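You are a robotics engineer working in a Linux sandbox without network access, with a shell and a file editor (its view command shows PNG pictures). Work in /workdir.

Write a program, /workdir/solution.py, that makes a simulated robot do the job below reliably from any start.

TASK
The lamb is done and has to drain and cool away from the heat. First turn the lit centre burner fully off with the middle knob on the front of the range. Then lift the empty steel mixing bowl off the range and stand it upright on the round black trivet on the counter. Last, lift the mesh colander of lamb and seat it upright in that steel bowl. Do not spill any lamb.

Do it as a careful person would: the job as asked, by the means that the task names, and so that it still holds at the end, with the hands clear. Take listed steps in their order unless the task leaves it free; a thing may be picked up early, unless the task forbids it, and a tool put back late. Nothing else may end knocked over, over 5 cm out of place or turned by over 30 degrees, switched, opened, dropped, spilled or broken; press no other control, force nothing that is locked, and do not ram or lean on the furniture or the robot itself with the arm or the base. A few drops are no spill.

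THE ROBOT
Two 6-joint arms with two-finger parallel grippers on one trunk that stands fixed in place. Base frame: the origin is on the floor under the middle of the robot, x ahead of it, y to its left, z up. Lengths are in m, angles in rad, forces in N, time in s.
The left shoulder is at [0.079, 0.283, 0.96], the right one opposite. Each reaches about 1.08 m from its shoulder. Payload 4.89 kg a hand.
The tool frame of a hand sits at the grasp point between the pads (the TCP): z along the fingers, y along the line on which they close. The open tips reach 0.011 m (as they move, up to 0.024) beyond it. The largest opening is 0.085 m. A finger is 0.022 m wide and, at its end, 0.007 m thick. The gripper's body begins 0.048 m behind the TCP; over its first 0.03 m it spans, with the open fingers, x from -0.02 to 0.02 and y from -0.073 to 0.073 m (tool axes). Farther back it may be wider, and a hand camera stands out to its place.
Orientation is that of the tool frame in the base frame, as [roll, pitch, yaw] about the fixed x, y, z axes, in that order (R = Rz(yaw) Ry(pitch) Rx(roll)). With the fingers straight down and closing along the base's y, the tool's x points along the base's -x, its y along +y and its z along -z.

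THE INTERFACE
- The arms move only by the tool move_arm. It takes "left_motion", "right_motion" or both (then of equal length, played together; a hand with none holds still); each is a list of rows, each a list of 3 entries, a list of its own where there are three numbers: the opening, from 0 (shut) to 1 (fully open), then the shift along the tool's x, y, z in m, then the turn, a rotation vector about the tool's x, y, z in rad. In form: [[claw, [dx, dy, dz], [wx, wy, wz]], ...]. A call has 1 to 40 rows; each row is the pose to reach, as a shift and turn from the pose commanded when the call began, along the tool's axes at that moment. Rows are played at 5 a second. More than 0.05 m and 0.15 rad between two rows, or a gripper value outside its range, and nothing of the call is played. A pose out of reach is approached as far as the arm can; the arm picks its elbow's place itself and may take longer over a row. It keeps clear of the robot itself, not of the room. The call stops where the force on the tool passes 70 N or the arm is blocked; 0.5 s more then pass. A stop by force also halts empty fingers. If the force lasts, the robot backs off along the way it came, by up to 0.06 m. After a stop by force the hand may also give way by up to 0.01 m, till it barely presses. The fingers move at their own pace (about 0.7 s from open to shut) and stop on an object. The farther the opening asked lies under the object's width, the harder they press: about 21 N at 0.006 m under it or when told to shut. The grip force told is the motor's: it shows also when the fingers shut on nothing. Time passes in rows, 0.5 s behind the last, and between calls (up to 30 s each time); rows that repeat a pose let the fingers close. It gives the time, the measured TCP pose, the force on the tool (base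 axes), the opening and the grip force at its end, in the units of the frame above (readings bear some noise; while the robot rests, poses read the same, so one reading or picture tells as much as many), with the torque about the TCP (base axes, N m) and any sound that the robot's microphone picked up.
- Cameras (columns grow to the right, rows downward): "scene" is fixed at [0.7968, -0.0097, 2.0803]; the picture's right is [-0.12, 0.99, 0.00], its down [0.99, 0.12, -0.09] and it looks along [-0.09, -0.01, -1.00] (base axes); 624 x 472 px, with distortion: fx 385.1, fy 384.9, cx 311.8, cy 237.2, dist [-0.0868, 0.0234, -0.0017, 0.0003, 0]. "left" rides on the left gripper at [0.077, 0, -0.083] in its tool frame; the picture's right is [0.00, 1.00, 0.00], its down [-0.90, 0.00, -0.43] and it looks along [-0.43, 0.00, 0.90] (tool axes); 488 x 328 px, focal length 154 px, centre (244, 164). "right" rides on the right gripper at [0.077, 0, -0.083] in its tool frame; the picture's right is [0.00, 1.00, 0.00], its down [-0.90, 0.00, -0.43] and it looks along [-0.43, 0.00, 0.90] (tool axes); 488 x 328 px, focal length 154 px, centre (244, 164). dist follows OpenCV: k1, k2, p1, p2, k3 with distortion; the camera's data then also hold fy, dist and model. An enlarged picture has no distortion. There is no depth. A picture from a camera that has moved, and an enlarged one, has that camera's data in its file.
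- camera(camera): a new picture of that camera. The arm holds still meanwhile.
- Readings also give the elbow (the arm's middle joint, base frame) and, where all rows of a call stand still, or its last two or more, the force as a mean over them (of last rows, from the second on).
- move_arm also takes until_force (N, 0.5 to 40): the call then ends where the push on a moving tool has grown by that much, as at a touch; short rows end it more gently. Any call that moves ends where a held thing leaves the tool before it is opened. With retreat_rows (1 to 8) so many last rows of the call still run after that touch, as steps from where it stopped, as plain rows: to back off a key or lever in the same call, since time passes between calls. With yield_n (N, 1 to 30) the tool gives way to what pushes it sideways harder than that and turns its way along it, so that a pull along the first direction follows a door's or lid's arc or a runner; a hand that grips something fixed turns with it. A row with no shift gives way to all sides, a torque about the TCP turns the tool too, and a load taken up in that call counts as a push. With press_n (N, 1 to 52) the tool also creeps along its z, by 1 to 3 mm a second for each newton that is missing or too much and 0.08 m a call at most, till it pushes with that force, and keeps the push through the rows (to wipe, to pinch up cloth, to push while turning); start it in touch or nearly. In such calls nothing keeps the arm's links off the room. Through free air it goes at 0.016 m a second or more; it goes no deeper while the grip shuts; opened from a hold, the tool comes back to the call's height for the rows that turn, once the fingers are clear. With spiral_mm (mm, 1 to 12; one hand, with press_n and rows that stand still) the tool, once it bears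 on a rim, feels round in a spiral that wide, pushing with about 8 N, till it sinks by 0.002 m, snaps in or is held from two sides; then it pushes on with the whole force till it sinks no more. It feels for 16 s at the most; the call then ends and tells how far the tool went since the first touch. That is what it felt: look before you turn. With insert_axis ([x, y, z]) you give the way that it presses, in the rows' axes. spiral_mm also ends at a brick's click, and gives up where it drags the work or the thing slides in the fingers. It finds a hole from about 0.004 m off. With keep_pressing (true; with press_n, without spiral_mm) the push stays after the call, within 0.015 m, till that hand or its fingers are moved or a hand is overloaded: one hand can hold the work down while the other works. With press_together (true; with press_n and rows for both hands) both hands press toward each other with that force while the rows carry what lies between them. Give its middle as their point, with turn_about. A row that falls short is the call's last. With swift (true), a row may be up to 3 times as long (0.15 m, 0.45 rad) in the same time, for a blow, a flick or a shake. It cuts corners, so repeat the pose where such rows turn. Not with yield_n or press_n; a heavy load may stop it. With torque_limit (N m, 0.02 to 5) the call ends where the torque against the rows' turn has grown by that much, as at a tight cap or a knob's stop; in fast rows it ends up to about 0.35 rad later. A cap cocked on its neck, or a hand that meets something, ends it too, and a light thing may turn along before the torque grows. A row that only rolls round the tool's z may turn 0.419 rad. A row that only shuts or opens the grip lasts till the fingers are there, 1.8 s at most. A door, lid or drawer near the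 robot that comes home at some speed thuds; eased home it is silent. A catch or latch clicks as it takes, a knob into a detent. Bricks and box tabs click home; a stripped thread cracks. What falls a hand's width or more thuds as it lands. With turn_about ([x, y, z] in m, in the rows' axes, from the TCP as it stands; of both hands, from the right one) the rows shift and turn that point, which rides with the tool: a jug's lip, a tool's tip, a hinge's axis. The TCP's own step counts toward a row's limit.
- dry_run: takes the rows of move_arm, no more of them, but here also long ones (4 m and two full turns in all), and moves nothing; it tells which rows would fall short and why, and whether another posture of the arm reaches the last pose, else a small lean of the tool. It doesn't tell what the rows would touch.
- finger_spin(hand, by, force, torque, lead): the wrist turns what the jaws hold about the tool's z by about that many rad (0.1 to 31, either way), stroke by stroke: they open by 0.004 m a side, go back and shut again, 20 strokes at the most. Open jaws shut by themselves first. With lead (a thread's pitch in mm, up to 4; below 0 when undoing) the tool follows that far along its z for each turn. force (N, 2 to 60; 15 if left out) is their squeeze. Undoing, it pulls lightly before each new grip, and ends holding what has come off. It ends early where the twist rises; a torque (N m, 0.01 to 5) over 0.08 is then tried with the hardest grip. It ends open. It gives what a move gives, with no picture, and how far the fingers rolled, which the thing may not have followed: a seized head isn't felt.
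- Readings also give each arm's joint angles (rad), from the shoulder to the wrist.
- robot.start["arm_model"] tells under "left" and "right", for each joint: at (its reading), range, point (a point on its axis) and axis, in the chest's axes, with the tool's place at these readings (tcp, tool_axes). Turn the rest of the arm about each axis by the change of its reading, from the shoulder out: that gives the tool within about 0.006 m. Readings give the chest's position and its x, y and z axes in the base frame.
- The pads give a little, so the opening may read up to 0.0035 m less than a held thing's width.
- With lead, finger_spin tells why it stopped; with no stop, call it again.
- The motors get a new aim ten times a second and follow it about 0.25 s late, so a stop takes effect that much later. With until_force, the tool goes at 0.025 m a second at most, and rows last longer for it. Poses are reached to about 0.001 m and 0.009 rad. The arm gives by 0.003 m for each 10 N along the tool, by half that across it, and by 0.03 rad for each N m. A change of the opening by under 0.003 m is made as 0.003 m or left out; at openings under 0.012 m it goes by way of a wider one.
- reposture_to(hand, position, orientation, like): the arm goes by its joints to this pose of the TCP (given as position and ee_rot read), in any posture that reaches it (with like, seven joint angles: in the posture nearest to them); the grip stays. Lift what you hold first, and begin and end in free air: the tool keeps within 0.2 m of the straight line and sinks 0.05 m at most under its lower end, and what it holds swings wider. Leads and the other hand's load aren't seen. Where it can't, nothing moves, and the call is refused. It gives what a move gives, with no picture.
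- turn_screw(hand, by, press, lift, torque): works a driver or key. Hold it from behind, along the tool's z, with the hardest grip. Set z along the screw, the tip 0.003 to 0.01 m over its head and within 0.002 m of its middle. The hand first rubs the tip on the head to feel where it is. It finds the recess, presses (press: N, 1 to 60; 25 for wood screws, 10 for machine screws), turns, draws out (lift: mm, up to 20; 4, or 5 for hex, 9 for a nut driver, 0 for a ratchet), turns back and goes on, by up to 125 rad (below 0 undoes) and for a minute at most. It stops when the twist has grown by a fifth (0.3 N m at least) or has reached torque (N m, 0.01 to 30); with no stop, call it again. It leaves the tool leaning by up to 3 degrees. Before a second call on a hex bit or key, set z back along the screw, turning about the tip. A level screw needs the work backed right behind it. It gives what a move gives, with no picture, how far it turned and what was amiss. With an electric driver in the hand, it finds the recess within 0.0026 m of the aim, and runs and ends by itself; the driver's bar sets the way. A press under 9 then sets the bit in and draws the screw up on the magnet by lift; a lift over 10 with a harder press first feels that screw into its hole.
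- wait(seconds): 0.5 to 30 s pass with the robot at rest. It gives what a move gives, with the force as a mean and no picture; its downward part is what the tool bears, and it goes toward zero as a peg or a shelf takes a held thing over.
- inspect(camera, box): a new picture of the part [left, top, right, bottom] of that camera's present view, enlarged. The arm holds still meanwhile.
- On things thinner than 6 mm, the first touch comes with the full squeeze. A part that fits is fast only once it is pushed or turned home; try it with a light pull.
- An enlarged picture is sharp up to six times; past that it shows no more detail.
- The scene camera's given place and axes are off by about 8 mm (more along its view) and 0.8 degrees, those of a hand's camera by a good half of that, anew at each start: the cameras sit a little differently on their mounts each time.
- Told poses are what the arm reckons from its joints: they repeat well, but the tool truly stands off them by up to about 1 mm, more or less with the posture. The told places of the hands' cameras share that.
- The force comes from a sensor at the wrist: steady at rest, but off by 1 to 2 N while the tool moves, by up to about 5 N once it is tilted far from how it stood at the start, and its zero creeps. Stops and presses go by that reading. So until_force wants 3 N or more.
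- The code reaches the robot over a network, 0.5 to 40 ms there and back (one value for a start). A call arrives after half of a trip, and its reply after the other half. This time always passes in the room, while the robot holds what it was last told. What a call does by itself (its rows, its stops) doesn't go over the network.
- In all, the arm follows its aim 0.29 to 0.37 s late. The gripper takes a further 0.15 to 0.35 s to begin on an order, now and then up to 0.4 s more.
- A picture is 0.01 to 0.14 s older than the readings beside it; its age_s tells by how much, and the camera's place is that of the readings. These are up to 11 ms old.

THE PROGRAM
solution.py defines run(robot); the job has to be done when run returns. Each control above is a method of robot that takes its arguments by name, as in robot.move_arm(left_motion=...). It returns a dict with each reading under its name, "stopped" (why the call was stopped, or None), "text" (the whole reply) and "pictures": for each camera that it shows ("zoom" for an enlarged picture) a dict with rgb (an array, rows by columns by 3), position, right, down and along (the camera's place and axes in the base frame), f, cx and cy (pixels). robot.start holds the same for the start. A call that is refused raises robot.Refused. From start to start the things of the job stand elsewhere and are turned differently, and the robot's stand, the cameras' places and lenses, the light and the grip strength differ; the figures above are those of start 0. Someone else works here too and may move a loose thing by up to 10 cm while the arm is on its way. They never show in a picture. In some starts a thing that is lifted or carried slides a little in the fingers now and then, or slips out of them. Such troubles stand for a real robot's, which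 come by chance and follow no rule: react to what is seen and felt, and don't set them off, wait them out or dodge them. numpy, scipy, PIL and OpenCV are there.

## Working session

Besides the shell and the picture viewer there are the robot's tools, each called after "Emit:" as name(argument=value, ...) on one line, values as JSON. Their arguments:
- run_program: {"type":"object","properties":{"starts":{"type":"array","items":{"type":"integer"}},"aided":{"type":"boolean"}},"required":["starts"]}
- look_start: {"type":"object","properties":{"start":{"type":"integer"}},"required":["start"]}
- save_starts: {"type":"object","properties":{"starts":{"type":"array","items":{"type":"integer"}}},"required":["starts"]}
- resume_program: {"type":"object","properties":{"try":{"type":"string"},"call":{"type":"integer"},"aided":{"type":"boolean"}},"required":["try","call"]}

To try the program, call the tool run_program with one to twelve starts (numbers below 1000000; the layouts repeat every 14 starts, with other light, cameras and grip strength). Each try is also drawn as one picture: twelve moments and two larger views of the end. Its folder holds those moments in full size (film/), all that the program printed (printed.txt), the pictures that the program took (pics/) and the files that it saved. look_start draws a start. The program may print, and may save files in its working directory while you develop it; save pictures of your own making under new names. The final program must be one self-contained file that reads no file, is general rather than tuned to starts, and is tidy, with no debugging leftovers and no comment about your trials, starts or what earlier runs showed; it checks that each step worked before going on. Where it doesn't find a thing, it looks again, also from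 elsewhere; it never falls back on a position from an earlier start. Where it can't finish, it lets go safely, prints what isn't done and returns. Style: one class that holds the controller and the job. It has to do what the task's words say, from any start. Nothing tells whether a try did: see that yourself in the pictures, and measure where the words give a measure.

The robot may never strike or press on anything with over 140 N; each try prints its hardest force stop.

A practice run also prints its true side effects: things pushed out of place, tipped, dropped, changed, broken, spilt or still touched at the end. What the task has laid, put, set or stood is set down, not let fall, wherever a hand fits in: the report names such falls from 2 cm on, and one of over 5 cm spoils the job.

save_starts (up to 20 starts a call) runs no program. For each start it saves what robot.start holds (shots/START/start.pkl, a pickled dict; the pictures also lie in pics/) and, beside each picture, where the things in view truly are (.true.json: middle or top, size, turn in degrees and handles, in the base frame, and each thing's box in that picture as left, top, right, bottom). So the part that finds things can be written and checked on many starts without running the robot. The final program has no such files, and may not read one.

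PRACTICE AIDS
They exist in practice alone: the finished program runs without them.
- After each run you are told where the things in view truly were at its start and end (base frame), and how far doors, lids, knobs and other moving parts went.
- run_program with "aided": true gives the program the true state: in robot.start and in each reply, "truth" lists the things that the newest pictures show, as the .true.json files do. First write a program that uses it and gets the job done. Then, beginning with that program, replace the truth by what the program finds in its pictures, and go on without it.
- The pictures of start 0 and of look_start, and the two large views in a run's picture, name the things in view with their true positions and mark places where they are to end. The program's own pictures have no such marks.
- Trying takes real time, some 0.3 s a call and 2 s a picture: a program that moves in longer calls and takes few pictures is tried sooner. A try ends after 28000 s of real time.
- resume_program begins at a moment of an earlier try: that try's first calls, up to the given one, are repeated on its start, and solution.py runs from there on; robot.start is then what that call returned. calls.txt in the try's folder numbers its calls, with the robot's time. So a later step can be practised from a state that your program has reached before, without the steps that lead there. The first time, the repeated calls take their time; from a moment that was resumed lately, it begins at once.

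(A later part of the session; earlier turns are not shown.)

View /workdir/runs/034_start80064/film.png

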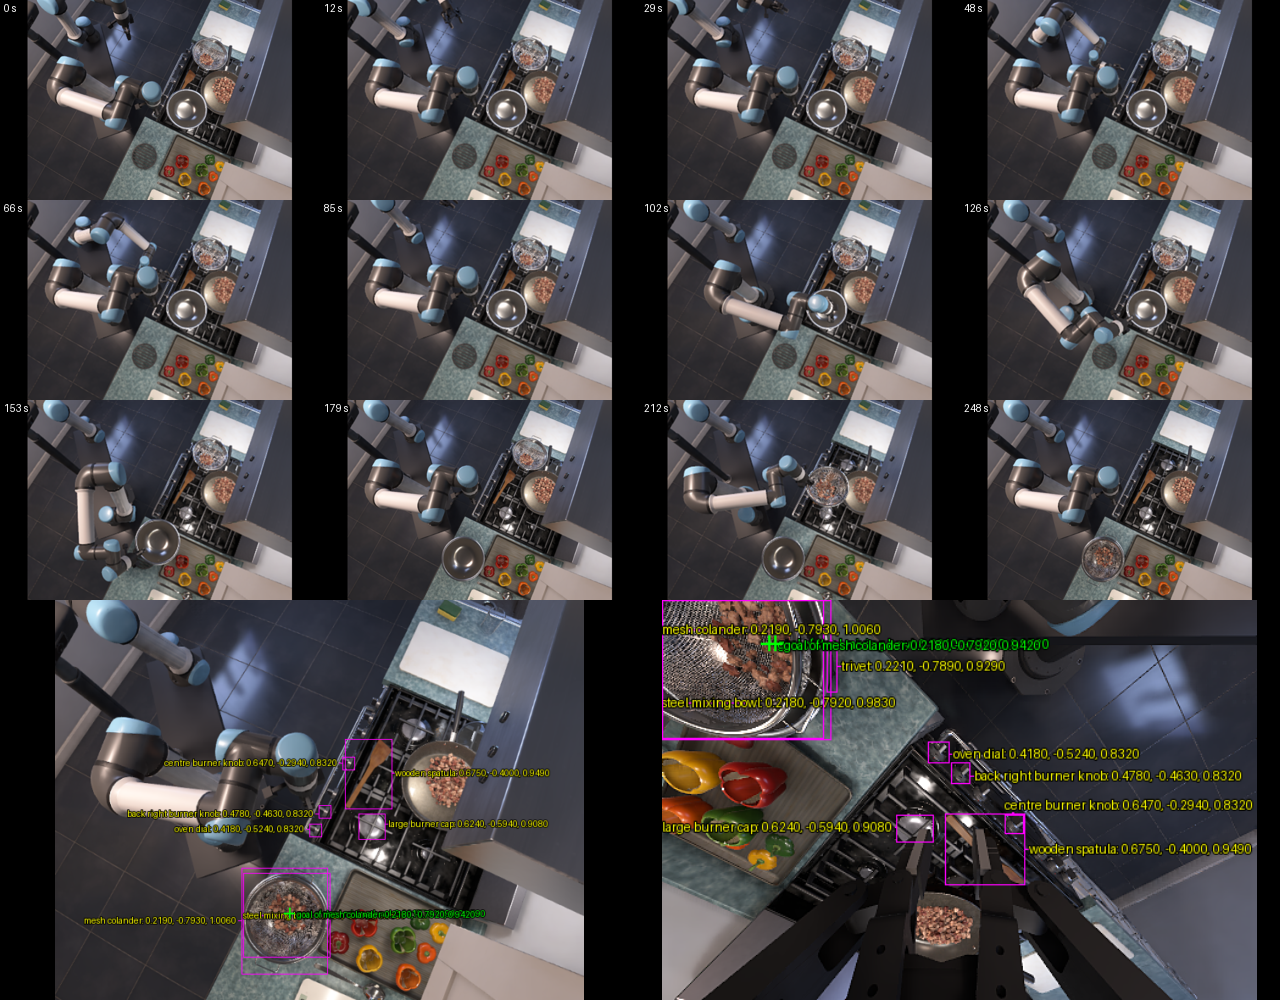

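```bash
cd /workdir; cmp solution.py runs/034_start872283/solution.py && echo same; grep -n -i -E "truth|pickle|open\(|debug|trial|\.json|imwrite" solution.py; grep -n "print(" solution.py; grep -c "^class " solution.py; cat runs/03[34]_*/printed.txt | sort | uniq -c
```

```text
same
1043:                    print(f'While clearing the {hand} hand: {trouble}')
1051:                print(f'Setback: {trouble}')
1065:                print('Not done: ' + '; '.join(words for _, words in steps[k:]))
1067:        print('Done: the burner is off, and the colander sits in the bowl on the trivet.')
1
     24 Done: the burner is off, and the colander sits in the bowl on the trivet.
```

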